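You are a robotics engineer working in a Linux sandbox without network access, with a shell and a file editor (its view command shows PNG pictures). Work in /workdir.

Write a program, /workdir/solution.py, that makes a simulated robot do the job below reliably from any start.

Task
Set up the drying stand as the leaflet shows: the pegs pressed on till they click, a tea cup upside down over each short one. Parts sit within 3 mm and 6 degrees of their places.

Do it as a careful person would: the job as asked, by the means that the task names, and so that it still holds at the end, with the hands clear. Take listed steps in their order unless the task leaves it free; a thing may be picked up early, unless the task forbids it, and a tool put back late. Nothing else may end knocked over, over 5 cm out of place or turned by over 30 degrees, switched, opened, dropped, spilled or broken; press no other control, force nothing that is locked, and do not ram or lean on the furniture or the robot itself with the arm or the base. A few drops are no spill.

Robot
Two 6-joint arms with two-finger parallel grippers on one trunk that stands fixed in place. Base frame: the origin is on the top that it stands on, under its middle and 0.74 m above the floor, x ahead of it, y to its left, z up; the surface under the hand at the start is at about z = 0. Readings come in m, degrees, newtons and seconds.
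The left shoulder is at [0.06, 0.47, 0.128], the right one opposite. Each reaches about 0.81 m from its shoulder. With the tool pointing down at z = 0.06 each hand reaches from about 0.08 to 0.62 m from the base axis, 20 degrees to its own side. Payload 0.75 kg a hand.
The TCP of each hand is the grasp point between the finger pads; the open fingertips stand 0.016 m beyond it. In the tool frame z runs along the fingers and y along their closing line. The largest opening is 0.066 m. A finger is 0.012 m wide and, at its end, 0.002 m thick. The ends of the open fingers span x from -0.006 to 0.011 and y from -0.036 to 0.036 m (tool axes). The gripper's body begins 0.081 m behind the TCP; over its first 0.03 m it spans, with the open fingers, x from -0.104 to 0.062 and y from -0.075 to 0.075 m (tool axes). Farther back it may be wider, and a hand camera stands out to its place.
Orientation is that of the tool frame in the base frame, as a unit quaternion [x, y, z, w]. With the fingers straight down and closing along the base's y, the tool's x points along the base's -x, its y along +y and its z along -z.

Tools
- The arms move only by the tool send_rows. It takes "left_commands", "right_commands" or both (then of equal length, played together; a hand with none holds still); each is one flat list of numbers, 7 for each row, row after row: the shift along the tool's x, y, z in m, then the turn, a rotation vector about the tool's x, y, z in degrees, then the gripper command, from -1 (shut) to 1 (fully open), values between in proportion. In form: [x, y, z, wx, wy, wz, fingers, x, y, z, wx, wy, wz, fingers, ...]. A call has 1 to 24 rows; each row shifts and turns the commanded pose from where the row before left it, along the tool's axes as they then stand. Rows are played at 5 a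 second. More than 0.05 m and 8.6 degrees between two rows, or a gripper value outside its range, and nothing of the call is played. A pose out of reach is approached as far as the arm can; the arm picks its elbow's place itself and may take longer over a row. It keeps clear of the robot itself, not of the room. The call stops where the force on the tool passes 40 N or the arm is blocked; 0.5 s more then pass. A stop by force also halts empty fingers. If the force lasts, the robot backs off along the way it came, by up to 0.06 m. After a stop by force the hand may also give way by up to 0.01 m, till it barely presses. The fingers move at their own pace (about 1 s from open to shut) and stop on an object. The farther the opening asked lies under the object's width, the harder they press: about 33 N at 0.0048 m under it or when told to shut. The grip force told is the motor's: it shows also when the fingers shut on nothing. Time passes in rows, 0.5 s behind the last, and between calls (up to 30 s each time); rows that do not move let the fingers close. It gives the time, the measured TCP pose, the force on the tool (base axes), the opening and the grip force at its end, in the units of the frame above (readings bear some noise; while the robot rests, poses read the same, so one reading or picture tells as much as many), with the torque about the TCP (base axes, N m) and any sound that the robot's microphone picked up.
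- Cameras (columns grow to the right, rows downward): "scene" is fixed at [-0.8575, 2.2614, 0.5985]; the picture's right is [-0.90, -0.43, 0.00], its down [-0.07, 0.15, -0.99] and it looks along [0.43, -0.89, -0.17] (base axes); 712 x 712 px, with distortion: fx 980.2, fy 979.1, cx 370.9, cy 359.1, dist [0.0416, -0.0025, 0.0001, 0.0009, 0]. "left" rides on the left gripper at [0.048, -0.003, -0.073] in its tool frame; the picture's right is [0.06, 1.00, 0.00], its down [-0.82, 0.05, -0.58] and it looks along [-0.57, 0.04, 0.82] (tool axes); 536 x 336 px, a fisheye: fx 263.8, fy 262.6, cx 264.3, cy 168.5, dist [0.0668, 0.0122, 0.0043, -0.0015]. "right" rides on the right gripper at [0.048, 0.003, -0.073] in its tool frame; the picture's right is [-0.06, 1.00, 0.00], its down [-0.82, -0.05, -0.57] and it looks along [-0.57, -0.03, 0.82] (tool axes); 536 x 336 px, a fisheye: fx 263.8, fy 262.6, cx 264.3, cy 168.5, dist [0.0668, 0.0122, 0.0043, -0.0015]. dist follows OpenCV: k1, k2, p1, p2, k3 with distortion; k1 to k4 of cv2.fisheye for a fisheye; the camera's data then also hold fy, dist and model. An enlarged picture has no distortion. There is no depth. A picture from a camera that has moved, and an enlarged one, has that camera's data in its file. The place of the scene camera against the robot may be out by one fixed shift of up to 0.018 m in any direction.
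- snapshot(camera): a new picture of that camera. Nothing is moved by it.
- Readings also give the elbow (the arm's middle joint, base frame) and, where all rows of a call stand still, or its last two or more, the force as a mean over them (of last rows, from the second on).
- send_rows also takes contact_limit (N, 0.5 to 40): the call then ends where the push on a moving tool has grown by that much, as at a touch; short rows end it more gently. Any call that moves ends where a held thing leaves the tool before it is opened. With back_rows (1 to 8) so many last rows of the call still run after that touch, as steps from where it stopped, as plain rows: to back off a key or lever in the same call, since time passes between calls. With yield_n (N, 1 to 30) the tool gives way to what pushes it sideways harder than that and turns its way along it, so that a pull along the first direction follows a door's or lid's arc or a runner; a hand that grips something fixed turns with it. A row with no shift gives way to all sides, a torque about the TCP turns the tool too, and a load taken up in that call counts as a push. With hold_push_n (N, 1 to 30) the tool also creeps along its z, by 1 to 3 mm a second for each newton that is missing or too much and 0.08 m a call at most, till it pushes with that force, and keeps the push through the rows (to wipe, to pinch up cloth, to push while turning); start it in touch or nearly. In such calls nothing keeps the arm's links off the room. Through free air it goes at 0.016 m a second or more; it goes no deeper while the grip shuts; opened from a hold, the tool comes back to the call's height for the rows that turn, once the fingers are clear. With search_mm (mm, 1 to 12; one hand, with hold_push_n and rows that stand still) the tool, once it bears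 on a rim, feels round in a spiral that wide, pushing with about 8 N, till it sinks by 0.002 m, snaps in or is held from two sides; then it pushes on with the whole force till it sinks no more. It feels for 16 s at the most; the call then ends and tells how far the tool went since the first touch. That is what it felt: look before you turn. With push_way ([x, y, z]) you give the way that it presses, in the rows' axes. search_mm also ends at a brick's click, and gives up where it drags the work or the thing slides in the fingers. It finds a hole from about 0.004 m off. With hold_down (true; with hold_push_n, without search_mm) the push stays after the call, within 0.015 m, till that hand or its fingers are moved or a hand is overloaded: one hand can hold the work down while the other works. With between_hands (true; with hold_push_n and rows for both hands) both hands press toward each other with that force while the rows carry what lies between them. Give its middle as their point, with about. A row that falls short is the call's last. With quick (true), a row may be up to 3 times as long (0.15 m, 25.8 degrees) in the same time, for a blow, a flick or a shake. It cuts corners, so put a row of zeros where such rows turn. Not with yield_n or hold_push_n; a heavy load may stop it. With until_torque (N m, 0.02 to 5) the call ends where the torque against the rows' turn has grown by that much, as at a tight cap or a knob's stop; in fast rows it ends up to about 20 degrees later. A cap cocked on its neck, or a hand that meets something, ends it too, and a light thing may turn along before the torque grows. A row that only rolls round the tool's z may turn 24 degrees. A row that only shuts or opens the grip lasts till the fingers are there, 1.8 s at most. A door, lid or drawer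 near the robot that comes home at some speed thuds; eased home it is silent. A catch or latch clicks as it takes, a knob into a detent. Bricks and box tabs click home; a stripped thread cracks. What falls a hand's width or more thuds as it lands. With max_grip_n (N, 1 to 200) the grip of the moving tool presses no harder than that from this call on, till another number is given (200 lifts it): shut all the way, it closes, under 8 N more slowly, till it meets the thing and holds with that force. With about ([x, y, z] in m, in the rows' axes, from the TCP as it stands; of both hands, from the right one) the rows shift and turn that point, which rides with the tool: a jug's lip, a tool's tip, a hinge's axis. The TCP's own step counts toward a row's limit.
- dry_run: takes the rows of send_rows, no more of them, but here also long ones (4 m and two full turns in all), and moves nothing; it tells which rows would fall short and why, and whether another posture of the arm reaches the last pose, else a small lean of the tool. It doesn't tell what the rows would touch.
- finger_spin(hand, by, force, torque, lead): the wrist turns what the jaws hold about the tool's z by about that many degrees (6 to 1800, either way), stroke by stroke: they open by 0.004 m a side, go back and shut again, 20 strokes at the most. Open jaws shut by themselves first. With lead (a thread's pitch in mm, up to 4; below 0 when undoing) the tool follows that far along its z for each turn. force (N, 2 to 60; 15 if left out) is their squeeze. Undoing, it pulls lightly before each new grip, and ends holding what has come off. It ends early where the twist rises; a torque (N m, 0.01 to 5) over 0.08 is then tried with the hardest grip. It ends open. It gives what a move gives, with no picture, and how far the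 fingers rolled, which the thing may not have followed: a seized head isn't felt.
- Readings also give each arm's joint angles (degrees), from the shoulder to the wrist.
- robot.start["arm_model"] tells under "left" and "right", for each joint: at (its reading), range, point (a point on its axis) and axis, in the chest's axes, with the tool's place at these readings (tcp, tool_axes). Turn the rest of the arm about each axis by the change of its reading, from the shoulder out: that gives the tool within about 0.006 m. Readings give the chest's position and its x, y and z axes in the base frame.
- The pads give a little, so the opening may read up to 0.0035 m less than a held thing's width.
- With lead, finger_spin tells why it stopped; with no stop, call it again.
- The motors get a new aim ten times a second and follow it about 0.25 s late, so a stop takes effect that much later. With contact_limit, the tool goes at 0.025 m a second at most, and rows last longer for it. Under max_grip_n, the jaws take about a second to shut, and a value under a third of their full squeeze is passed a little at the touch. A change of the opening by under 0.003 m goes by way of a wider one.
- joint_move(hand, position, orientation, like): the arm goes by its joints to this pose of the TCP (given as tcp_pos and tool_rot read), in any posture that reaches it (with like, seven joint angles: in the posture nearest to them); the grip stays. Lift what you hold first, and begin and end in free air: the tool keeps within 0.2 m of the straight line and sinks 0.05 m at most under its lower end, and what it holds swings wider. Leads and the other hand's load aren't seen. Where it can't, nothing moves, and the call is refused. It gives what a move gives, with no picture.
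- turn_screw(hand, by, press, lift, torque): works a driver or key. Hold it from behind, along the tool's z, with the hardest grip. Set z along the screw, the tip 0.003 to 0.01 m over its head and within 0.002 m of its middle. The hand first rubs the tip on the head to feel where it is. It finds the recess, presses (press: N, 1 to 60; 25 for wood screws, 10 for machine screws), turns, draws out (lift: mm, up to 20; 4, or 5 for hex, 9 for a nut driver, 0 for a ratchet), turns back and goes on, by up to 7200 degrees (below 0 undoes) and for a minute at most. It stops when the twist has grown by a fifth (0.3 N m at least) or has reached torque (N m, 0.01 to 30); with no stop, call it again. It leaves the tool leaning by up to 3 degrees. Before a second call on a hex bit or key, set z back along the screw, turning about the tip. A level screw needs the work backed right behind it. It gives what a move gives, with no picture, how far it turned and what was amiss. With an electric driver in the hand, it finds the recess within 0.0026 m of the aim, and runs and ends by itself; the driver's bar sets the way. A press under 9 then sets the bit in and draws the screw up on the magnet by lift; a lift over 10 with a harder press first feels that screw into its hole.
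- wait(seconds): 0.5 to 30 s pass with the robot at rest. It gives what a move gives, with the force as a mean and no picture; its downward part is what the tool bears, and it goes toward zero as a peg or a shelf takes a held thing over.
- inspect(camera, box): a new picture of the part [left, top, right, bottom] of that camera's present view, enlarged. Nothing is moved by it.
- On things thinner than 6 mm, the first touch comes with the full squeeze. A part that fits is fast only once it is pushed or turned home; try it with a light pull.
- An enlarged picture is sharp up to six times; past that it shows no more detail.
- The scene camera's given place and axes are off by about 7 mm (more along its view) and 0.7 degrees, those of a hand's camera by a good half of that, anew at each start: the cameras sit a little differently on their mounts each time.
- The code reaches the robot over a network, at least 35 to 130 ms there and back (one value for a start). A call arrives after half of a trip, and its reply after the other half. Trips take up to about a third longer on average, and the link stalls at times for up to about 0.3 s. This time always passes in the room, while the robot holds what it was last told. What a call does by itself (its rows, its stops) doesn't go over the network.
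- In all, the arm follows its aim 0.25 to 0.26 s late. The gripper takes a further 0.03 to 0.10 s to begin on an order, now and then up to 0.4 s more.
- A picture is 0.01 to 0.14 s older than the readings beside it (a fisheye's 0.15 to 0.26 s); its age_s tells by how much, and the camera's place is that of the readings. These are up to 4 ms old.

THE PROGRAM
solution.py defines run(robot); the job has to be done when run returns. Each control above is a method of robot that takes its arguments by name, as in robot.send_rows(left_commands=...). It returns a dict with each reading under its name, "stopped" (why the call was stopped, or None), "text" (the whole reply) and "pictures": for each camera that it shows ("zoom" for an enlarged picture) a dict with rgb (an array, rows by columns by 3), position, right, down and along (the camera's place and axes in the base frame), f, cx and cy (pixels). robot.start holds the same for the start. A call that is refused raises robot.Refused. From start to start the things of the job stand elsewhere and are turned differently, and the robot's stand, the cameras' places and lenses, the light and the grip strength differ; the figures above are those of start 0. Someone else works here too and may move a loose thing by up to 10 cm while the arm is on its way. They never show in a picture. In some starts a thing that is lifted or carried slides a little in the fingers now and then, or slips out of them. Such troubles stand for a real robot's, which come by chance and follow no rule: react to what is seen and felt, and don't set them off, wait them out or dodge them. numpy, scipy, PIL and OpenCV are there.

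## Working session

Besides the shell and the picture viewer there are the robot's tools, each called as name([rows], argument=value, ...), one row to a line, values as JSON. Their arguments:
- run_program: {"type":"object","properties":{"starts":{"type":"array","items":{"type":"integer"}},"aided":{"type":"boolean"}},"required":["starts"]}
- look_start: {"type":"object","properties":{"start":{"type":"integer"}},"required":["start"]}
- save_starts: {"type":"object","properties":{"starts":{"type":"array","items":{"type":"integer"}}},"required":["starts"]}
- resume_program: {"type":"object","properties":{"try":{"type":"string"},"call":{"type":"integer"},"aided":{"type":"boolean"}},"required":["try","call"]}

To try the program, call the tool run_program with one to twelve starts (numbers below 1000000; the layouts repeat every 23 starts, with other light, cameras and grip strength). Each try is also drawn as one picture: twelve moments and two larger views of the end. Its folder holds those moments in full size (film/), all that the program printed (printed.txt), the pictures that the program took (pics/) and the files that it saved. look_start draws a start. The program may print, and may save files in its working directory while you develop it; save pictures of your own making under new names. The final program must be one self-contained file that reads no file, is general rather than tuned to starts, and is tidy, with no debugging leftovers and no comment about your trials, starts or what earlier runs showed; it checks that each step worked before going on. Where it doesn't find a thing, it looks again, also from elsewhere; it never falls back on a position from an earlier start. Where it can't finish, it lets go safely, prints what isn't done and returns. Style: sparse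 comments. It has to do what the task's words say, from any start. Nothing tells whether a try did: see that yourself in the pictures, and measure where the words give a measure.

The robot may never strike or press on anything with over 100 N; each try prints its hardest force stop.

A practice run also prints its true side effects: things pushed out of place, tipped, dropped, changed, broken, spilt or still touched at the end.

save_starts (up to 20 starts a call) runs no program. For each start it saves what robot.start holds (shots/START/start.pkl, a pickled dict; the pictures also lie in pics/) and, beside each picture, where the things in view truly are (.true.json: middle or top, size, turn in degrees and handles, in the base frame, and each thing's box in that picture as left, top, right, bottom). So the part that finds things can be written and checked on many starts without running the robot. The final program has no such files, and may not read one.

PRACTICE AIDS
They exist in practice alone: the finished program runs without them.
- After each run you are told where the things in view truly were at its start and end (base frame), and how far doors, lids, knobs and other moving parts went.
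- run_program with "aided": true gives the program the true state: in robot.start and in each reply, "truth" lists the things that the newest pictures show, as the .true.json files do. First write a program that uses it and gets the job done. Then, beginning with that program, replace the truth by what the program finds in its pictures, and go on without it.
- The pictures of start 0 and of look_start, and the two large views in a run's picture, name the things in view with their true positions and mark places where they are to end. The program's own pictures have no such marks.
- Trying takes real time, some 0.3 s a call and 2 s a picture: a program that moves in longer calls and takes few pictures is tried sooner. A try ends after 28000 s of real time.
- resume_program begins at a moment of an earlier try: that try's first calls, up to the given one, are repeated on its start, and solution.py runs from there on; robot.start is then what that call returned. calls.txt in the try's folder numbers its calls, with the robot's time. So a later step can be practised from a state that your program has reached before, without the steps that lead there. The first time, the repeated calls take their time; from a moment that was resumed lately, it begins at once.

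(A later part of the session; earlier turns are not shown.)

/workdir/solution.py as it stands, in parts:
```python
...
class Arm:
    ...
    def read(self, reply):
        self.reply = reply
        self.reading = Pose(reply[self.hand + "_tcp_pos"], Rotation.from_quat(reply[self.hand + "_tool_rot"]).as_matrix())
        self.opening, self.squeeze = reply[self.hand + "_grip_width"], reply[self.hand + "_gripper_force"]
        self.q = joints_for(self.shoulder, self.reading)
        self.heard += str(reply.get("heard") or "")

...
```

```bash
cd /workdir; sed -n 900,1340p solution.py
```

```text
def ground(views):
    """Which cells of the table are taken, and which are bare."""
    share, weight = likeness_map(views, "other", 0.003)
    taken = share * (weight + 0.1) / (weight + 1e-6) > 0.85
    return taken & (weight > 0.3), ~taken & (weight > 0.3)


def find_room(views, slab):
    """Boxes for the walls, the robot, the leaflets and other large things."""
    taken, bare = ground(views)
    xs, ys = (np.unique(c) for c in CELLS.T)
    back = xs[bare[:, (ys > -0.6) & (ys < 0.35)].mean(1) > 0.1].max()
    right = ys[bare[(xs > 0.15) & (xs < 0.65)].mean(0) > 0.2].min()
    boxes = [(back + 0.2, 0, 0, 0.2, 2, 0, 2, 0), (0, right - 0.2, 0, 2, 0.2, 0, 2, 0), *ROBOT_BOXES]
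    taken &= ~within([*boxes, slab_boxes(slab)[0]], 0.008).reshape(CELLS_SHAPE)
    gapless = cv2.morphologyEx(taken.astype(np.uint8), cv2.MORPH_CLOSE, np.ones((3, 3)))
    for cells in patches(cv2.morphologyEx(gapless, cv2.MORPH_OPEN, np.ones((23, 23)), borderValue=0)):
        if cells[:, 0].max() > back - 0.1:
            boxes += leaflet_boxes(cells)
        else:
            boxes += list(box_round(cells, FOREIGN_HEIGHT))
    return np.array(boxes)


def boxes_over(cells, top):
    """Boxes that cover a patch closely."""
    box = box_round(cells, top, 0.015)[0]
    if len(cells) * CELL**2 > 2.9 * box[3] * box[4] or box[3:5].max() < 0.04:
        return [box]
    along = cells[:, np.ptp(cells, axis=0).argmax()]
    return [box for side in (1, -1) for box in boxes_over(cells[side * (along - along.mean()) < 2 * CELL], top)]


def find_foreign(views, known):
    """Boxes for whatever else stands on the table. The chrome tap mirrors the wood: only its dome stands out."""
    open_cells = (~within(known, 0.012) & (CELLS[:, 0] > 0.03)).reshape(CELLS_SHAPE)
    by_wall = CELLS[within(known[:1], 0.12), 0].min()
    boxes = [box for cells in patches(ground(views)[0] & open_cells) if len(cells) > 20
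             for box in boxes_over(cells, LEAFLET_HEIGHT if cells[:, 0].max() > by_wall else FOREIGN_HEIGHT)]
    open_cells &= ~within([*known, *boxes], 0.015).reshape(CELLS_SHAPE) & (CELLS[:, 1] > 0.1).reshape(CELLS_SHAPE)
    domes = cv2.GaussianBlur((likeness_map(views, "other", 0.032)[0] * open_cells) ** 2, (0, 0), 1.5)
    if domes.max() > 0.4:
        x, y = CELLS[domes.argmax()]
        boxes += [(x, y, 0, 0.02, 0.02, 0.02, 0.04, 0), (x + 0.033, y, 0, 0.043, 0.013, 0.01, 0.156, 0)]
    return np.reshape(boxes, (-1, 8))


def stand_box(divider):
    return (*divider.p[:2], divider.yaw, 0.021, 0.026, 0.002, 0.021, 0)


# ------------------------------------------------------------------- the arms

JOINT_LOW = np.array([-170, -90, -78, -80, 12, -165]) * DEG
JOINT_HIGH = np.array([170, 66, 72, 80, 120, 165]) * DEG
JOINT_SPARE = 4 * DEG
STIFFNESS = np.array([43, 265, 227, 78, 37, 10.4])
USEFUL_REACH = 0.585
FINE_JOINTS = [0, 3, 4, 5]
TOUCH = 8.0
ENTERED = 0.0035


class Trouble(Exception):
    """Something is not as expected, and the table has to be looked over anew."""


def eased(count):
    return (1 - np.cos(np.linspace(0, np.pi, count + 1)[1:])) / 2


def sag_and_play(q):
    """How far each joint's aim must lie from the joint to bear gravity, and how much more to overcome friction."""
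    tool, points, axes = chain(np.zeros(3), q)
    masses = ((0.6, points[2], 2), (0.6, points[3], 3), (0.9, tool((0, 0, -0.11)), 6))
    load = sum(mass * ((at - points)[:, 0] * axes[:, 1] - (at - points)[:, 1] * axes[:, 0]) * (np.arange(6) < joints)
               for mass, at, joints in masses)
    sag = np.array([0, -0.1, -0.35, 0, 0, 0]) - load * (0, 1.48, 0, 6.6, 3.5, 0)
    return sag * DEG, np.array([0.14, 0.47 + 0.83 * load[1], 0.47, 0.12, 0.22, 0.17]) * DEG


class Arm:
    """Moves one arm to true poses, allowing for its geometry's errors and its joints' friction."""

    def __init__(self, robot, hand):
        self.robot, self.hand = robot, hand
        start = robot.start
        self.shoulder = np.add(start["chest position"], start["arm_model"][hand]["point"][1])
        self.heard = ""
        self.read(start)
        self.kinematics = Kinematics(self.shoulder, self.reading.inv() * camera_reading(start["pictures"][hand]))
        self.aim, self.synced = self.q, False
        self.way, self.trim = np.zeros((2, 6))
        self.gap = FULL_OPENING

    def read(self, reply):
        self.reply = reply
        self.reading = Pose(reply[self.hand + "_tcp_pos"], Rotation.from_quat(reply[self.hand + "_tool_rot"]).as_matrix())
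        self.opening, self.squeeze = reply[self.hand + "_grip_width"], reply[self.hand + "_gripper_force"]
        self.q = joints_for(self.shoulder, self.reading)
        self.heard += str(reply.get("heard") or "")

    @property
    def tool(self):
        return self.kinematics.tool(self.q)

    def slack(self, tool):
        """How far within reach a pose lies, in m; negative where the arm can't take it."""
        q = self.kinematics.joints(tool)
        room = min((q - JOINT_LOW).min(), (JOINT_HIGH - q).min()) * 0.2
        return min(USEFUL_REACH - stretch(self.shoulder, tool), room)

    def joints(self, tool):
        return np.clip(self.kinematics.joints(tool), JOINT_LOW - JOINT_SPARE, JOINT_HIGH + JOINT_SPARE)

    def sync(self):
        """Rows are relative, so the commanded pose has to be made known at the start and after a stop."""
        aim = self.q + sag_and_play(self.q)[0]
        pose = chain(self.shoulder, aim)[0]
        try:
            self.read(self.robot.joint_move(hand=self.hand, position=pose.p.tolist(),
                                            orientation=Rotation.from_matrix(pose.R).as_quat().tolist(),
                                            like=self.reply[self.hand + "_joint angles"]))
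        except self.robot.Refused:
            return
        self.aim, self.synced = aim, True
        self.way, self.trim = np.zeros((2, 6))

    def _rows(self, a, b):
        step = chain(self.shoulder, a)[0].inv() * chain(self.shoulder, b)[0]
        turn = rotvec(step.R) / DEG
        if norm(step.p) < 0.049 and norm(turn) < 8.5 and np.abs(b - a).max() < 20 * DEG:
            return [[*step.p, *turn]]
        return self._rows(a, (a + b) / 2) + self._rows((a + b) / 2, b)

    def send(self, aims, still=0):
        """Plays commanded joint angles as rows; raises Trouble if the arm is stopped."""
        rows = [row for a, b in zip([self.aim, *aims], aims) for row in self._rows(a, b)] + [[0] * 6] * still
        rows = [row + [2 * self.gap / FULL_OPENING - 1] for row in rows]
        for i in range(0, len(rows), 24):
            self.read(self.robot.send_rows(**{self.hand + "_commands": np.ravel(rows[i:i + 24]).tolist()}))
            if self.reply["stopped"]:
                self.aim, self.synced, self.way = self.q, False, np.zeros(6)
                raise Trouble("the %s arm was stopped: %s" % (self.hand, self.reply["stopped"]))
        self.aim = [self.aim, *aims][-1]

    def fingers(self, gap):
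        self.gap = gap
        self.send([], 1)

    def follow(self, path, still=0):
        if not self.synced:
            self.sync()
        q, aim, aims, run = self.q, self.aim, [], np.zeros(6)
        for goal in path:
            moving = np.abs(goal - q) > 0.05 * DEG
            way = np.where(moving, np.sign(goal - q), self.way)
            run = run * (way == self.way) + np.abs(goal - q) * moving
            self.way, q = way, np.where(moving, goal, q)
            sag, play = sag_and_play(goal)
            aim = np.where(moving, goal + sag + self.trim + way * play, aim)
            aims.append(aim)
        self.send(aims, still)
        self.trim = np.clip(self.trim + 0.4 * (q - self.q) * (run > 0.6 * DEG), -0.8 * DEG, 0.8 * DEG)

    def nudge(self, change):
        """Turns joints by small angles, taking up the play of those that turn round."""
        way = np.where(np.abs(change) > 0.025 * DEG, np.sign(change), 0)
        taken_up = (way - self.way) * sag_and_play(self.q)[1] * 0.8
        aim = self.aim + (change + taken_up) * (way != 0)
        self.way = np.where(way != 0, way, self.way)
        self.send([(self.aim + aim) / 2, aim])

    def relax(self):
        if not self.synced:
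            return
        self.way = np.zeros(6)
        self.send([self.q + sag_and_play(self.q)[0] + self.trim])

    def jacobian(self, point):
        _, points, axes = chain(self.shoulder, self.q + self.kinematics.zeros)
        return np.c_[np.cross(axes, self.kinematics.base.inv()(point) - points), axes].T

    def align(self, held, goal, tolerance):
        """Steers by the waist and the wrist, so that the shoulder alone can let the held frame down onto the goal."""
        weights = np.array([1 / (0.1 * MM), 1 / (0.1 * MM), 0, 1 / DEG, 1 / DEG, 3 / DEG])
        damping = np.diag(np.square(np.array([0.5, 4, 0.5, 1]) / DEG))
        for _ in range(7):
            now = self.tool * held
            jac, change = self.jacobian(now.p), np.zeros(6)
            error = goal.minus(now) + jac[:, 1] * max(now.p[2] - goal.p[2], 0) / jac[2, 1]
            if norm(error[:2]) < tolerance and abs(error[5]) < tolerance / 0.035:
                return
            a = jac[:, FINE_JOINTS] * weights[:, None]
            change[FINE_JOINTS] = np.linalg.solve(a.T @ a + damping, a.T @ (error * weights))
            self.nudge(change * (np.abs(change) > 0.15 * np.abs(change).max()))

    def approach(self, held, goal, above=0.008):
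        q = self.joints(goal * held.inv())
        q[1] -= above / norm(goal.p[:2] - self.shoulder[:2])
        self.straight(self.kinematics.tool(q), 0.012)
        self.align(held, goal, 0.55 * MM)

    def lower(self, held, goal, entry=0.0, force=TOUCH, until=None):
        """Lets the held frame down by the shoulder, gently till it is past the entry's height, then with that force.

        The other joints keep it upright from the entry on and bear their share of the load. Returns the height left.
        """
        jac = self.jacobian((self.tool * held).p)
        sinking, bearing, lever = -np.linalg.inv(jac)[:, 2], -jac[2] / STIFFNESS, -jac[2, 1]
        lag, unloaded = (sum(sag_and_play(self.q)) + self.trim)[1], self.aim
        if self.way[1] > 0:
            lag += np.clip(self.aim[1] - self.q[1] - lag, -0.4 * DEG, 0.4 * DEG) / 2
        self.way[1], self.heard = 1, ""
        guided = min(entry, (self.tool * held).p[2] - goal.p[2])
        for _ in range(14):
            left = (self.tool * held).p[2] - goal.p[2]
            pressing = (self.aim[1] - self.q[1] - lag) / bearing[1]
            most = force if left < entry - ENTERED else TOUCH
            if left < 0.7 * MM or pressing > most or (until and until in self.heard):
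                break
            drop = min(max(left - entry, 0) + min(most + 3 - pressing, 9) * bearing[1] * lever, left)
            aim = unloaded + sinking * max(guided - left, 0) + bearing * max(pressing - 4, 0)
            aim[1] = self.aim[1] + max(drop, MM) / lever + max(-pressing - 3, 0) * bearing[1]
            self.send([self.aim + (aim - self.aim) * t for t in (0.4, 0.8, 1)])
        return (self.tool * held).p[2] - goal.p[2]

    def line(self, start, goal, step=0.03):
        """Joint angles along a straight line of the tool."""
        d = goal.minus(start)
        count = 1 + int(np.pi / 2 * max(norm(d[:3]) / step, norm(d[3:]) / (7 * DEG)))
        return [self.joints(start.plus(d * t)) for t in eased(count)]

    def straight(self, goal, step=0.02, still=0):
        self.follow(self.line(self.tool, goal, step), still)

    def swing(self, start, goal):
        """Joint angles along a straight line of the joints."""
        a, b = self.joints(start), self.joints(goal)
        poses = [chain(self.shoulder, a + (b - a) * t)[0] for t in np.linspace(0, 1, 7)]
        steps = np.array([p.minus(o) for p, o in zip(poses, poses[1:])]).reshape(6, 2, 3)
        rate = (np.linalg.norm(steps, axis=2) / (0.04, 7.5 * DEG)).max() * 6
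        t = np.cumsum([0.3, 0.65] + [1] * int(rate) + [0.65, 0.35, 0.15])
        return [a + (b - a) * s for s in t / t[-1]]

    def at_height(self, tool, z):
        """That pose at another height, drawn in toward the shoulder if it must be."""
        wrist = tool.p - tool.R[:, 2] * WRIST_TO_TCP - self.shoulder + UP * (z - tool.p[2])
        most = np.sqrt(max((USEFUL_REACH + 0.005) ** 2 - wrist[2] ** 2, 0.01))
        inward = wrist[:2] * min(0, most / norm(wrist[:2]) - 1)
        return tool.moved(*inward, z - tool.p[2])


# ------------------------------------------------------ what is on the table

ANYTHING = np.array([(0.4, 0, 0, 1, 1, 0, 0.125, 0)])
SEATED = spread(0.003, 0.003, 0.1 * MM, 0.1 * DEG, 0.1 * DEG, 0.1)


def places_for(kind):
    """Where the parts of a kind go in the slab's frame, in an order that keeps the hand clear of those before."""
    spots = {PEG: STUDS, CUP: STUDS, HOOP: HOOP_FRAMES[::-1], TALL_PEG: [TALL_STUD]}.get(kind, [HOLDER_FRAME])
    if kind is DIVIDER:
        return [standing(*HOLDER_FRAME, 90 * DEG, SLAB_TOP + 0.003)]
    return [standing(*spot, z=SLAB_TOP) for spot in spots]


class Table:
    def __init__(self):
        self.slab = self.room = None
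        self.things, self.foreign, self.stand = [], [], []

    def obstacles(self, but=None):
        if self.room is None:
            return ROBOT_BOXES
        return np.vstack([self.room, slab_boxes(self.slab), *self.foreign, *self.stand,
                          *(boxes_of(t.kind, t.pose) for t in self.things if t is not but)])

    def loose(self, kind):
        return [t for t in self.things if t.kind is kind and t.place is None]

    def missing(self, kind):
        return kind.count - sum(t.kind is kind for t in self.things)

    def filled(self, kind):
        return {t.place: t for t in self.things if t.kind is kind and t.place is not None}

    def vacant(self, kind):
        """The places that are ready for a part of this kind."""
        ready = self.filled({CUP: PEG, DIVIDER: HOLDER}[kind]) if kind in (CUP, DIVIDER) else range(kind.count)
        return sorted(set(ready) - set(self.filled(kind)))

    def seat(self, kind, place):
        if kind is DIVIDER and self.filled(HOLDER):
            return self.filled(HOLDER)[0].pose * standing(0, 0, 90 * DEG, 0.003)
        return self.slab * places_for(kind)[place]

    def facing(self, view, thing):
        """The picture without the things that may hide this one."""
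        far = norm(thing.pose.p[:2] - view.pose.p[:2])
        return view.without([t for t in self.things if norm(t.pose.p[:2] - view.pose.p[:2]) < far - 0.005])

    def refit(self, views, thing):
        """A thing's pose in these pictures, the share of its outline that fits, and how much of that is in sight."""
        kind, views = thing.kind, [self.facing(view, thing) for view in views]
        if thing.place is None:
            pose, _, tally = fit_part(views, kind.pieces, kind.material, thing.pose, ON_TABLE)
        else:
            pose, _, tally = fit_part(views, kind.seated, kind.material, thing.pose, SEATED, (3 * MM, 2 * MM, MM))
        fitting, in_sight = tally.sum(0)
        return pose, fitting / max(in_sight, 1), in_sight

    def gone(self, view, thing):
        _, share, in_sight = self.refit([view], thing)
        return in_sight > 70 and share < 0.2

    def sight_slab(self, view, spot):
        """What the picture's frames tell of the arm's error at a spot, and whether they are in place (None: can't tell)."""
        view, camera = view.without(self.things), self.slab.inv() * view.pose
        in_sight = (view.visible(view.project(self.slab(RIMS)), 4) & (np.linalg.norm(RIMS - camera.p, axis=1) < 0.35)).sum()
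        tracked, _, marks = track_slab(view, camera, spread(1.5 * MM, 1.5 * MM, 0.3 * MM, 0.1 * DEG, 0.1 * DEG, 0.3 * DEG))
        error = ((view.pose * tracked.inv() * self.slab.inv())(spot) - spot) * (1, 1, 0) * (marks >= 30)
        return error, None if in_sight < 30 else bool(marks > 0.3 * in_sight and norm(error) < 3 * MM)

    def locate_slab(self, views, kinematics):
        """Makes sure of the slab's pose; False where the pictures don't show it well enough."""
        if self.slab is not None:
            votes = [self.sight_slab(view, self.slab.p)[1] for view in views]
            if votes.count(True) >= votes.count(False):
                return True
        before = {hand: k.errors for hand, k in kinematics.items()}
        slab, agreeing = calibrate(views, kinematics)
        if min(agreeing.values()) < 3:
            for hand, errors in before.items():
                kinematics[hand].set(errors)
            return False
        for thing in self.things:
            if thing.place is not None:
                thing.pose = slab * self.slab.inv() * thing.pose
        self.slab = slab
        return True

    def confirm(self, views, thing):
        """Brings a thing's pose up to date; False where it isn't there any more."""
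        if thing.kind in (PEG, TALL_PEG) and thing.place is not None:
            return True
        pose, share, in_sight = self.refit(views_of(views, thing.pose(thing.kind.core)), thing)
        if in_sight < 60:
            return True
        if share < (0.4 if thing.place is None else 0.2):
            return False
        thing.pose = pose
        if thing.kind is CUP and thing.place is not None and norm(pose.p - self.seat(CUP, thing.place).p) > 2.3 * MM:
            thing.place = None
        return True

    def search(self, views):
        """Finds the parts that aren't accounted for: on the table, or else fallen onto the slab."""
        on_slab = within(slab_boxes(self.slab)[:1], 0.005)
        for level, area in ((0.0, ~on_slab & (CELLS[:, 1] < 0.46)), (SLAB_TOP, on_slab)):
            for kind in filter(self.missing, KINDS):
                solid = [t for t in self.things if not (kind is CUP and t.kind is PEG and t.place is not None)]
                taken = within([*self.room, *(box for t in solid for box in boxes_of(t.kind, t.pose))], 0.005)
                for pose in find(views, kind, level, area & ~taken, [t.pose for t in self.things if t.kind is kind]):
                    self.things.append(Thing(kind, pose))
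                    if kind is DIVIDER and not level:
                        self.stand = [stand_box(pose)]

    def update(self, views):
        if self.room is None:
            self.room = find_room(views, self.slab)
        self.things = [t for t in self.things if self.confirm(views, t)]
        self.search(views)
        self.foreign = []
        self.foreign = find_foreign([view.without(self.things) for view in views], self.obstacles())


# ------------------------------------------------------------------- planning

# A grip: its height on the part, the hand's heading against the part's length, the width held, and a handicap.
Grip = namedtuple("Grip", "height turn width handicap")
GRIPS = {
    PEG: [Grip(0.032, 0, 0.018, 0)],
    TALL_PEG: [Grip(0.06, 0, 0.017, 0)],
    CUP: [Grip(0.027, 0, 0.049, 0), Grip(0.038, 0, 0.047, 1)],
    HOOP: [Grip(0.045, 90 * DEG, 0.051, 0), Grip(0.069, 0, 0.005, 1)],
    HOLDER: [Grip(0.055, 0, 0.056, 0)],
    DIVIDER: [Grip(0.075, 0, 0.003, 0), Grip(0.08, 90 * DEG, 0.036, 0)],
}
LEANS = np.array([-28, -15, 0, 12, 24, 35, 45, 55]) * DEG
RIGHTING_LEANS, ANY_LEAN = np.array([-65, 65]) * DEG, np.arange(-210, 211, 10) * DEG
MOST_SLANT = 62 * DEG
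PINCH = np.array([3, 0, 8]) * MM
STAND_OFF = 0.065
HOVER = 0.035
AWKWARD, NO_WAY = 7.0, 100.0
Move = namedtuple("Move", "cost arm grip lean source target")


def gap_for(grip):
    return min(grip.width + 0.022, FULL_OPENING)


def grasp_pose(part, grip, lean):
    axes = part.R @ tool_axes(grip.turn, lean)
    return Pose(part(UP * grip.height) - axes @ PINCH, axes)


def backed_off(tool, distance=STAND_OFF):
    return tool.moved(*(tool.R[:, 2] * -distance))


def room_for(arm, tools, gap, boxes, load=()):
    """The least distance of the fingers, the gripper, the arm's links and a load from the boxes and the table."""
    hand = np.vstack([finger_points(gap), BODY_POINTS, *load])
    thick = np.r_[np.where(hand[:, 2] < -0.06, 0.004, 0), np.full(6, 0.04)]
    least = np.inf
    for tool in tools:
        elbow, wrist = chain(arm.shoulder, arm.kinematics.joints(tool) + arm.kinematics.zeros)[1][2:4]
        points = np.vstack([tool(hand), np.linspace(wrist, elbow, 6)])
        near = boxes[clearance(boxes, tool.p[None] * (1, 1, 0), each=True)[:, 0] < 0.45]
        near = near[near[:, 6] + near[:, 7] * near[:, 3] > points[:, 2].min() - 0.04]
        free = np.minimum(clearance(near, points), points[:, 2] + 0.002) if len(near) else points[:, 2]
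        least = min(least, (free - thick).min())
    return least


def frames_in_sight(arm, tool, slab):
    """Roughly the share of the slab's frames that the hand's camera sees past the fingers."""
    q = (tool * arm.kinematics.mount).inv()(slab(RIMS))
    across, down = np.arctan2(q[:, :2], q[:, 2:]).T / DEG
    return np.mean((np.abs(across) < np.where(down < -8, 52, 10)) & (np.abs(down) < 33))


def turns_of(kind, pose):
    """The poses in which the part looks the same, and its y axis is about level."""
    start = np.arctan2(-pose.R[2, 1], -pose.R[2, 0]) if pose.tilt > TOPPLED and not kind.period else 0
    turns = [pose * standing(0, 0, start + a) for a in np.arange(0, 2 * np.pi - 1e-6, kind.period or 15 * DEG)]
    return [turn for turn in turns if kind.period or abs(turn.R[2, 1]) < 0.35]
```

```bash
cd /workdir; sed -n 1340,1820p solution.py
```

```text
    return [turn for turn in turns if kind.period or abs(turn.R[2, 1]) < 0.35]


def stance(arm, grip, lean, turns, boxes, slab=None):
    """The cost of taking a part, or setting it down, with that grip in the best of these poses; and that pose."""
    rated = []
    for part in turns:
        tool = grasp_pose(part, grip, lean)
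        slant = np.arccos(np.clip(-tool.R[2, 2], -1, 1))
        above = [tool.moved(z=HOVER), backed_off(tool)]
        slack = slant < MOST_SLANT and min(arm.slack(t) for t in (tool, *above))
        if slack > 0:
            cost = (2 * (1 - min(slack, 0.03) / 0.03) ** 2 + (arm.kinematics.joints(tool)[3] / (50 * DEG)) ** 2
                    + (slant / (45 * DEG)) ** 2 + grip.handicap)
            if slab is not None:
                cost += 1.5 * (1 - min(frames_in_sight(arm, above[0], slab), 0.4) / 0.4) ** 2 + 3 * grip.handicap
            rated.append((cost, part, [tool, backed_off(tool, STAND_OFF / 2), above[1]]))
    best = (NO_WAY, None)
    for cost, part, tools in sorted(rated, key=lambda r: r[0]):
        if cost >= best[0]:
            break
        room = room_for(arm, tools[:1], gap_for(grip), boxes)
        if room > 0.003 and tools[0].R[2, 2] > -0.999:
            room = min(room, room_for(arm, tools[1:], gap_for(grip), boxes))
        cost += 6 * (1 - min(room, 0.016) / 0.016) ** 2
        if room > 0.003 and cost < best[0]:
            best = (cost, part)
    return best


def stances(arms, kind, pose, boxes, slab=None, leans=LEANS):
    turns = turns_of(kind, pose)
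    return {key: stance(*key, turns, boxes, slab) for key in product(arms, GRIPS[kind], leans)}


def cheapest(moves):
    return min(moves, key=lambda move: move.cost, default=Move(NO_WAY, *[None] * 5))


def best_move(sources, targets):
    """The cheapest way to carry a part, given the stances at both ends."""
    return cheapest(Move(source[0] + targets[key][0], *key, source[1], targets[key][1]) for key, source in sources.items())


def free_spots(boxes, count=6):
    """Spots on the table, within easy reach, with room all round."""
    spots = lattice(np.arange(0.16, 0.5, 0.02), np.arange(-0.5, 0.3, 0.02), [0.005])
    room, found = np.minimum(clearance(boxes, spots), 0.1) - 0.05 * np.linalg.norm(spots - (0.25, -0.05, 0), axis=1), []
    while len(found) < count and room.max() > 0.035:
        found.append(spots[room.argmax(), :2])
        room[np.linalg.norm(spots[:, :2] - found[-1], axis=1) < 0.1] = 0
    return found


def best_relay(arms, thing, targets, boxes):
    """The cheapest move to a free spot on the table, counting the way on from there."""
    if thing.kind is CUP and thing.pose.tilt > TOPPLED:
        return best_righting(arms, thing.pose, boxes)
    sources, moves = stances(arms, thing.kind, thing.pose, boxes), []
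    for spot in free_spots(boxes):
        for yaw in np.arange(0, thing.kind.period or 1e-6, 45 * DEG):
            there = stances(arms, thing.kind, standing(*spot, yaw), boxes)
            move = best_move(sources, there)
            moves.append(move._replace(cost=move.cost + (best_move(there, targets).cost if targets else 0)))
    return cheapest(moves)


def best_righting(arms, pose, boxes):
    """A move that sets a toppled cup on its rim, or so nearly that it rocks upright, or else lays it ready for that."""
    sources = stances(arms, CUP, pose, boxes, leans=ANY_LEAN)
    sources = {key: source for key, source in sources.items() if source[0] < NO_WAY}
    spots = [standing(*spot, yaw) for spot in free_spots(boxes) for yaw in np.arange(0, 360, 30) * DEG]
    best = cheapest([])
    for tilt, handicap in ((0, 0), (16 * DEG, 2), (LYING, 10)):
        if best.cost > handicap + 3:
            turns = [spot * rest for rest in (tipped(CUP, t) for t in {tilt, -tilt}) for spot in spots]
            if tilt == LYING:
                turns = [turn for turn in turns
                         if any(s[0] < 3 for s in stances(arms, CUP, turn, boxes, leans=RIGHTING_LEANS).values())]
            move = best_move(sources, {key: stance(*key, turns, boxes) for key in sources})
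            best = cheapest([best, move._replace(cost=move.cost + handicap)])
    return best


def plan(arms, table, kind):
    """The next part of a kind to take, how, and its place; no place where it is only to be set down elsewhere."""
    loose, places = table.loose(kind), table.vacant(kind)
    count = min(len(loose), len(places))
    on_slab = [t for t in loose if clearance(slab_boxes(table.slab)[:1], t.pose(kind.core)[None] * (1, 1, 0))[0] < 0.02]
    boxes = table.obstacles(loose[0] if len(loose) == 1 else next(iter(on_slab), None))
    sources = [stances(arms, kind, t.pose, table.obstacles(t)) for t in loose]
    targets = [stances(arms, kind, table.seat(kind, place), boxes, table.slab) for place in places[:count]]
    moves = [[best_move(s, t) for t in targets] for s in sources]
    order = min(permutations(range(len(loose))),
                key=lambda order: sum(moves[i][j].cost * (1 if j else 1.5) for j, i in enumerate(order[:count])))
    for i in sorted(order, key=lambda i: loose[i] not in on_slab):
        thing, move = loose[i], moves[i][0]
        if move.cost > AWKWARD and kind is not DIVIDER:
            relay = best_relay(arms, thing, targets[0], table.obstacles(thing))
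            if relay.cost + AWKWARD / 2 < min(move.cost, NO_WAY):
                return thing, relay, None
        if move.cost < NO_WAY:
            return thing, move, places[0]
    others = [t for t in table.things if t.place is None and t is not thing and t.kind is not DIVIDER]
    for other in sorted(others, key=lambda t: norm(t.pose.p - thing.pose.p))[:2]:
        relay = best_relay(arms, other, None, table.obstacles())
        if relay.cost < NO_WAY and norm(other.pose.p - thing.pose.p) < 0.15:
            return other, relay, None
    raise Trouble("there is no way to take the " + kind.name)


# ------------------------------------------------------------ moving one part

# How far above its seat a part is clear of what receives it, and where it has to be in line with it.
CLEAR = {PEG: 0.012, TALL_PEG: 0.012, CUP: 0.048, HOOP: 0.008, HOLDER: 0.008, DIVIDER: 0.067}
ENTRY = {**CLEAR, CUP: 0.0, DIVIDER: 0.063}
STAND_DEPTH = 0.016
ALL_THE_WAY = 1.0
LOOK_OVER = 0.028
LIFT = 0.045
PRESS = 28.0
EMPTY = 0.0008
# How far a held part may be from a guess (y: the closing line, z: its own), how far to search, how much better it must fit.
FIRM = ((0.6 * MM, 0.2 * MM, 0.3 * MM, 0.2 * DEG, 0.5 * DEG), (2.5 * MM, 1.2 * MM), 0.0)
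SLID = ((4 * MM, 0.3 * MM, 4 * MM, 0.2 * DEG, 0.6 * DEG), (7 * MM, 4 * MM, 2 * MM, 1.2 * MM), 0.1)
TURNED = ((4 * MM, 0.4 * MM, 4 * MM, 0.5 * DEG, 6 * DEG), SLID[1], 0.17)
GUESSES = [(0, 0, FIRM), (0, 0, SLID), (0.009, 0, SLID), (0, 0, TURNED),
           *((drop, pivot * DEG, TURNED) for drop in (0.002, 0.012) for pivot in (-14, 14))]
AIMS = [np.zeros(3)] * 2 + [rot_z(i * 144 * DEG)[:, 0] * (0.9 + 0.2 * i) * MM for i in range(5)]


def fit_held(view, kind, grip, expected):
    """The pose of a held part, the share of its outline that fits, and whether it has slid or pivoted."""
    view.hidden = view.paint(kind.wires, expected, 1, view.hidden)
    closing, upright = view.tool.R[:, 1], expected.R[:, 2]
    middle, axes = Pose(UP * grip.height), np.kron(np.eye(2), np.c_[np.cross(closing, upright), closing, upright])
    pieces = [piece - middle.p for piece in kind.pieces]
    twist = (2.5 if grip.turn else 0.5) * DEG
    best, score, count = None, -np.inf, 0
    for drop, pivot, (sigmas, reaches, margin) in GUESSES[:1] if grip.width < 0.01 else GUESSES:
        guess = (expected * middle).plus(np.r_[-UP * drop, closing * pivot])
        info = axes @ spread(*sigmas, twist) @ axes.T
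        pose, _, [(fitting, in_sight)] = fit_part([view], pieces, kind.material, guess, info, reaches)
        share = fitting / max(in_sight, 1)
        if share - margin > score and fitting >= 1.1 * count:
            best, score, count = (pose * middle.inv(), share, margin > 0), share - margin, fitting
        if best[1] > 0.87:
            break
    return best


class Errand:
    def __init__(self, job, thing, move):
        self.job, self.table, self.thing, self.move = job, job.table, thing, move
        self.arm, self.grip, self.kind = move.arm, move.grip, thing.kind
        self.held = self.gripped = self.origin = None

    def check_grip(self):
        if not max(self.grip.width - 0.006, EMPTY) < self.arm.opening < self.grip.width + 0.002:
            raise Trouble("the %s is not between the fingers" % self.kind.name)

    def pick(self):
        arm, thing, lean = self.arm, self.thing, self.move.lean
        arm.gap = gap_for(self.grip)
        self.job.travel(arm, backed_off(grasp_pose(self.move.source, self.grip, lean)))
        view = self.job.look(arm)
        thing.pose = self.move.source
        part, share, _ = self.table.refit([view], thing)
        if share < 0.45 or norm(part.p - thing.pose.p) > 0.008:
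            raise Trouble("the %s is no longer where it was" % self.kind.name)
        near = [t for t in self.table.things if t.place is None and t is not thing and norm(t.pose.p - part.p) < 0.18]
        if not self.job.just_surveyed and any(self.table.gone(view, t) for t in near):
            raise Trouble("a part near the %s has been moved" % self.kind.name)
        self.job.just_surveyed = False
        if self.kind is not DIVIDER or self.grip.turn:  # seen edge on, the divider's outline tells too little
            thing.pose = part if self.kind.period or part.tilt > TOPPLED else Pose(part.p, thing.pose.R)
        self.close_on(thing.pose)
        self.lift()

    def close_on(self, part):
        arm, tool = self.arm, grasp_pose(part, self.grip, self.move.lean)
        arm.straight(tool.moved(z=MM))
        arm.align(Pose(), tool, 1.3 * MM)
        if arm.tool.p[2] > tool.p[2] + 2.5 * MM and arm.lower(Pose(), tool.moved(z=MM)) > 4 * MM:
            raise Trouble("the fingers met something at the " + self.kind.name)
        arm.fingers(0)
        self.check_grip()
        held = arm.tool.inv() * part
        self.held = self.gripped = held.moved(y=-held(UP * self.grip.height)[1])
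        self.origin = arm.tool * self.held

    def lift(self):
        """Lifts the part and makes sure of the grip before carrying it anywhere."""
        arm = self.arm
        opening, squeeze = arm.opening, arm.squeeze
        arm.straight(arm.tool.moved(z=LIFT))
        if arm.squeeze < squeeze / 2:
            arm.fingers(0)
        if abs(arm.opening - opening) > 1.3 * MM:
            raise Trouble("the %s slipped as it was lifted" % self.kind.name)

    def measure(self):
        """Sees how the part sits in the hand, and returns the picture."""
        self.check_grip()
        view = self.job.look(self.arm)
        pose, share, slid = fit_held(view, self.kind, self.grip, view.tool * self.gripped)
        if share < 0.4:
            raise Trouble("the %s has shifted in the hand" % self.kind.name)
        self.thing.pose, self.held = pose, view.tool.inv() * pose
        if slid:
            self.gripped = self.held
        return view

    def hover(self, target, height):
        """Holds the part over the target; returns the picture from there and the target, turned to suit a round part."""
        self.job.travel(self.arm, target.moved(z=height) * self.held.inv(), self.thing, self.held)
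        view = self.measure()
        if not self.kind.period:
            target = Pose(target.p, rot_z(self.thing.pose.minus(target)[5]) @ target.R)
        tool = target * self.held.inv()
        room = room_for(self.arm, [tool], gap_for(self.grip), self.table.obstacles(self.thing))
        if self.arm.slack(tool) < -0.01 or room < -0.002:
            raise Trouble("the %s sits badly in the hand" % self.kind.name)
        return view, target

    def enter(self, seat):
        """Lets the part down into its seat; False where it doesn't get there."""
        arm, held, entry = self.arm, self.held, ENTRY[self.kind]
        arm.approach(held, seat.moved(z=max(entry - MM, 0)))
        self.check_grip()
        if self.kind in (PEG, TALL_PEG):
            with suppress(Trouble):
                arm.lower(held, seat.moved(z=-0.004), entry + 0.004, PRESS, "snap")
            return "snap" in arm.heard
        if self.kind is DIVIDER:
            return arm.lower(held, seat.moved(z=entry - 0.008), 0.008) < ENTERED and self.slide_home(seat)
        if self.kind is CUP:
            arm.lower(held, seat.moved(z=MM))
            arm.align(held, seat, 0.55 * MM)
        return arm.lower(held, seat.moved(z=0.3 * MM), entry) < ENTERED

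    def slide_home(self, seat):
        """Follows the grooves down in stages; a divider that has slid in the fingers gets there early."""
        for height in (0.04, 0.025, 0.012):
            self.arm.straight(seat.moved(z=height + 0.003) * self.held.inv(), 0.01)
            if self.arm.lower(self.held, seat.moved(z=height), ALL_THE_WAY, 2 * TOUCH) > ENTERED:
                return False
        return self.arm.lower(self.held, seat, ALL_THE_WAY) < 0.012

    def put(self, place):
        arm, thing, kind = self.arm, self.thing, self.kind
        seat = min(turns_of(kind, self.table.seat(kind, place)), key=lambda p: norm(p.minus(self.move.target)))
        for aim in AIMS:
            view, seat = self.hover(seat, CLEAR[kind] + LOOK_OVER)
            error, in_place = self.table.sight_slab(view, seat.p)
            if in_place is False:
                raise Trouble("the slab has been moved")
            if self.enter(seat.moved(*(error + aim))):
                break
            self.check_grip()
            arm.straight(arm.tool.moved(z=seat.p[2] + CLEAR[kind] + 0.012 - (arm.tool * self.held).p[2]))
        else:
            raise Trouble("the %s doesn't go into its place" % kind.name)
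        thing.pose, thing.place = seat, place
        view = self.let_go()
        if kind not in (PEG, TALL_PEG):
            pose, share, in_sight = self.table.refit([view], thing)
            if in_sight > 40 and share < 0.12:
                raise Trouble("the %s didn't stay in its place" % kind.name)
            thing.pose = pose.moved(*-self.table.sight_slab(view, seat.p)[0])
        if kind is CUP and norm(thing.pose.p - seat.p) > 1.8 * MM:
            thing.place = None

    def set_down(self, target):
        target = self.hover(target, LOOK_OVER)[1]
        self.arm.approach(self.held, target)
        self.arm.lower(self.held, target)
        self.thing.pose = target if target.tilt > TOPPLED else standing(*target.p[:2], target.yaw)
        self.thing.pose, share, _ = self.table.refit([self.let_go()], self.thing)
        if share < 0.45:
            raise Trouble("the %s didn't stay where it was set down" % self.kind.name)

    def let_go(self):
        """Opens the hand and backs off; returns the picture from there."""
        arm = self.arm
        arm.relax()
        arm.fingers(gap_for(self.grip))
        self.held = None
        arm.straight(backed_off(arm.tool), still=2)
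        return self.job.look(arm)

    def take_back(self):
        """Sets the part down where it was; the divider has to find the slot in its stand."""
        arm, held, origin = self.arm, self.held, self.origin
        self.thing.pose = origin
        if norm((arm.tool * held).p[:2] - origin.p[:2]) > 0.01:
            arm.straight(arm.at_height(arm.tool, arm.tool.p[2] + 0.015))
            self.job.travel(arm, origin.moved(z=LIFT) * held.inv(), self.thing, held)
        if self.kind is DIVIDER:
            for aim in AIMS[1:]:
                arm.approach(held, origin.moved(*aim[:2], STAND_DEPTH))
                if arm.lower(held, origin, STAND_DEPTH) < 0.01:
                    break
                arm.straight(arm.tool.moved(z=0.015))
        else:
            arm.lower(held, origin, ALL_THE_WAY)
        arm.relax()

    def give_up(self):
        """Takes a part that is still in the hand back to where it was, and clears the hand."""
        arm = self.arm
        if self.held is not None and arm.opening > EMPTY and self.thing.place is None:
            with suppress(Trouble):
                self.take_back()
        arm.fingers(gap_for(self.grip))
        self.held = None
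        arm.straight(arm.at_height(backed_off(arm.tool, 0.04), arm.tool.p[2] + 0.04))


# -------------------------------------------------------------------- the job

# Where the hands look from: x, y, z, heading, lean, roll.
LOOKS = {
    "right": [(0.34, -0.42, 0.16, 80, 30, 0), (0.46, -0.35, 0.27, 60, 30, -15), (0.37, -0.2, 0.19, 140, -20, 15),
              (0.4, -0.18, 0.18, 160, 30, 0), (0.33, -0.01, 0.26, 90, 30, 0), (0.23, 0.01, 0.16, 10, 30, 15),
              (0.25, -0.13, 0.17, -20, 30, 15), (0.29, -0.07, 0.19, -50, -20, -15), (0.24, -0.12, 0.19, -70, -20, 0),
              (0.3, -0.32, 0.26, -60, 30, 0), (0.41, -0.28, 0.24, -90, -10, 0), (0.28, -0.46, 0.3, -100, -20, 0),
              (0.31, -0.52, 0.28, 0, -20, 0), (0.46, -0.51, 0.28, 90, -20, 0)],
    "left": [(0.31, 0.24, 0.26, 30, -10, 0), (0.27, 0.11, 0.26, 30, -20, 0), (0.22, 0.09, 0.23, 0, 30, 0),
             (0.19, 0.01, 0.23, -10, -10, -15), (0.38, 0.12, 0.24, -70, 30, 15), (0.41, 0.08, 0.25, -80, 30, -15),
             (0.37, 0.11, 0.24, -160, 30, 15), (0.33, 0.09, 0.22, 170, -20, -15), (0.21, 0.38, 0.28, -110, -20, 0),
             (0.42, 0.37, 0.28, -90, 0, 0)]}
LOOKS_AT_SLAB = 9
MORE_LOOKS = {
    "right": [(0.2, -0.27, 0.19, 150, -15, 0), (0.19, -0.14, 0.19, -150, -15, 0), (0.09, -0.25, 0.2, 110, -10, 0),
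              (0.22, -0.3, 0.19, 0, 0, 0), (0.42, -0.52, 0.2, 0, 0, 0), (0.42, -0.46, 0.21, -70, 0, 0),
              (0.3, -0.46, 0.21, -115, 0, 0)],
    "left": [(0.19, 0.14, 0.22, 150, -15, 0), (0.2, 0.25, 0.24, -150, -15, 0), (0.09, 0.24, 0.22, -110, -10, 0),
             (0.39, 0.11, 0.22, 0, 0, 0), (0.43, 0.2, 0.24, 30, 0, 0), (0.3, 0.2, 0.24, 90, -10, 0)]}
PARK = {"left": Pose((0.3, 0.45, 0.31), tool_axes(0)), "right": Pose((0.3, -0.48, 0.26), tool_axes(0))}
ORDER = (PEG, CUP, HOOP, HOLDER, DIVIDER, TALL_PEG)
SPARE_TRIES = 4


class Job:
    def __init__(self, robot):
        self.robot = robot
        self.arms = [Arm(robot, hand) for hand in HANDS]
        self.table, self.gains = Table(), {}
        self.tries = {kind: 2 * kind.count + SPARE_TRIES for kind in ORDER}
        self.just_surveyed = False

    def travel(self, arm, goal, carried=None, held=None):
        """Goes over everything on the table to a pose; an empty hand also over whatever may have been moved."""
        if not arm.synced:
            arm.sync()
        start, boxes = arm.tool, self.table.obstacles(carried)
        load = [held(carried.kind.points)] if carried else []
        gap = round(max(arm.opening, arm.gap) + 0.002, 3)

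        def room(path, *more):
            return room_for(arm, [arm.kinematics.tool(q) for q in path], gap, np.vstack([boxes, *more]), load)
        wanted = min(0.015, room([arm.q, arm.joints(goal)]) - 0.002)
        best = (-np.inf, None)
        for z in max(start.p[2], goal.p[2]) + np.arange(0, 0.26, 0.02):
            up, down = arm.at_height(start, z), arm.at_height(goal, z)
            rise = arm.line(start, up) if z > start.p[2] + 0.003 else []
            sink = arm.line(down, goal) if z > goal.p[2] + 0.001 else []
            swing = arm.swing(up, down)
            over = room(swing) - wanted if len(swing) <= 6 else room(swing[1:-1], *([] if carried else ANYTHING)) - 0.02
            score = min(over, room(rise[::2] + sink[::2]) - wanted)
            if score > best[0] + 0.001:
                best = (score, rise + swing + sink)
            if score >= 0:
                break
        arm.follow(best[1], still=2)

    def use(self, arm):
        """Parks the other arms."""
        for other in self.arms:
            if other is not arm and norm(other.tool.p - PARK[other.hand].p) > 0.03:
                self.travel(other, PARK[other.hand])

    def view(self, arm, picture, opening):
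        return HandView(picture, self.gains[arm.hand], arm.hand, arm.kinematics, arm.kinematics.joints_of(picture), opening)

    def look(self, arm):
        return self.view(arm, self.robot.snapshot(camera=arm.hand)["pictures"][arm.hand], arm.opening)

    def look_round(self, arm, looks):
        self.use(arm)
        arm.gap, boxes, pictures = FULL_OPENING, self.table.obstacles(), []
        for x, y, z, *angles in looks:
            tool = Pose((x, y, z), tool_axes(*np.multiply(angles, DEG)))
            if room_for(arm, [tool], FULL_OPENING, boxes) < 0.025:
                tool = arm.at_height(tool, z + 0.025)
            if room_for(arm, [tool], FULL_OPENING, boxes) > 0.005:
                self.travel(arm, tool)
                pictures.append(self.robot.snapshot(camera=arm.hand)["pictures"][arm.hand])
        if arm.hand not in self.gains:
            self.gains[arm.hand] = white_balance(pictures)
        return [self.view(arm, picture, FULL_OPENING) for picture in pictures]

    def survey(self):
        """Looks the whole table over, and from further places if something is still missing."""
        views = []
        for looks in (LOOKS, MORE_LOOKS):
            views += [view for arm in self.arms[::-1] for view in self.look_round(arm, looks[arm.hand])]
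            self.use(None)
            slab_seen = self.table.locate_slab(views, {arm.hand: arm.kinematics for arm in self.arms})
            if slab_seen:
                self.table.update(views)
                if not any(map(self.table.missing, KINDS)):
                    break
        if not slab_seen:
            raise Trouble("the slab was not seen well enough")
        self.just_surveyed = True

    def inspect(self):
        """Looks the stand over once more."""
        views = self.look_round(self.arms[1], LOOKS["right"][:LOOKS_AT_SLAB])
        for thing in self.table.things:
            if thing.place is not None and not self.table.confirm(views, thing):
                raise Trouble("a %s is out of its place" % thing.kind.name)

    def advance(self, kind):
        if not self.table.loose(kind):
            self.tries[kind] //= 3
            raise Trouble("a %s has not been found" % kind.name)
        thing, move, place = plan(self.arms, self.table, kind)
        self.use(move.arm)
        errand = Errand(self, thing, move)
        try:
            errand.pick()
            if place is None:
                errand.set_down(move.target)
            else:
                errand.put(place)
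        except Trouble:
            errand.give_up()
            raise

    def work(self):
        tries = self.tries
        surveyed = inspected = False
        for _ in range(sum(tries.values()) + SPARE_TRIES):
            try:
                if not surveyed:
                    self.survey()
                surveyed = True
                kind = next((k for k in ORDER if self.table.vacant(k) and tries[k]), None)
                if kind:
                    tries[kind], inspected = tries[kind] - 1, False
                    self.advance(kind)
                elif inspected:
                    return
                else:
                    inspected = True
                    self.inspect()
            except Trouble as trouble:
                print("Looking again:", trouble)
                surveyed = False


def run(robot):
    job = Job(robot)
    job.work()
    with suppress(Trouble):
        job.use(None)
    undone = ["%d x %s" % (kind.count - len(job.table.filled(kind)), kind.name)
              for kind in ORDER if len(job.table.filled(kind)) < kind.count]
    print("Not in place: " + ", ".join(undone) if undone else "The drying stand is set up.")
```

```bash
cd /workdir; grep -n -E "open\(|pickle|np\.save|imwrite|truth|trace" solution.py; md5sum solution.py; cp solution.py tmp/final_021.py; python -c "import ast;ast.parse(open('solution.py').read());print('ok')"
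```

```text
eda6a3b9f5d8deb3287e1e2d84265d24  solution.py
ok
```

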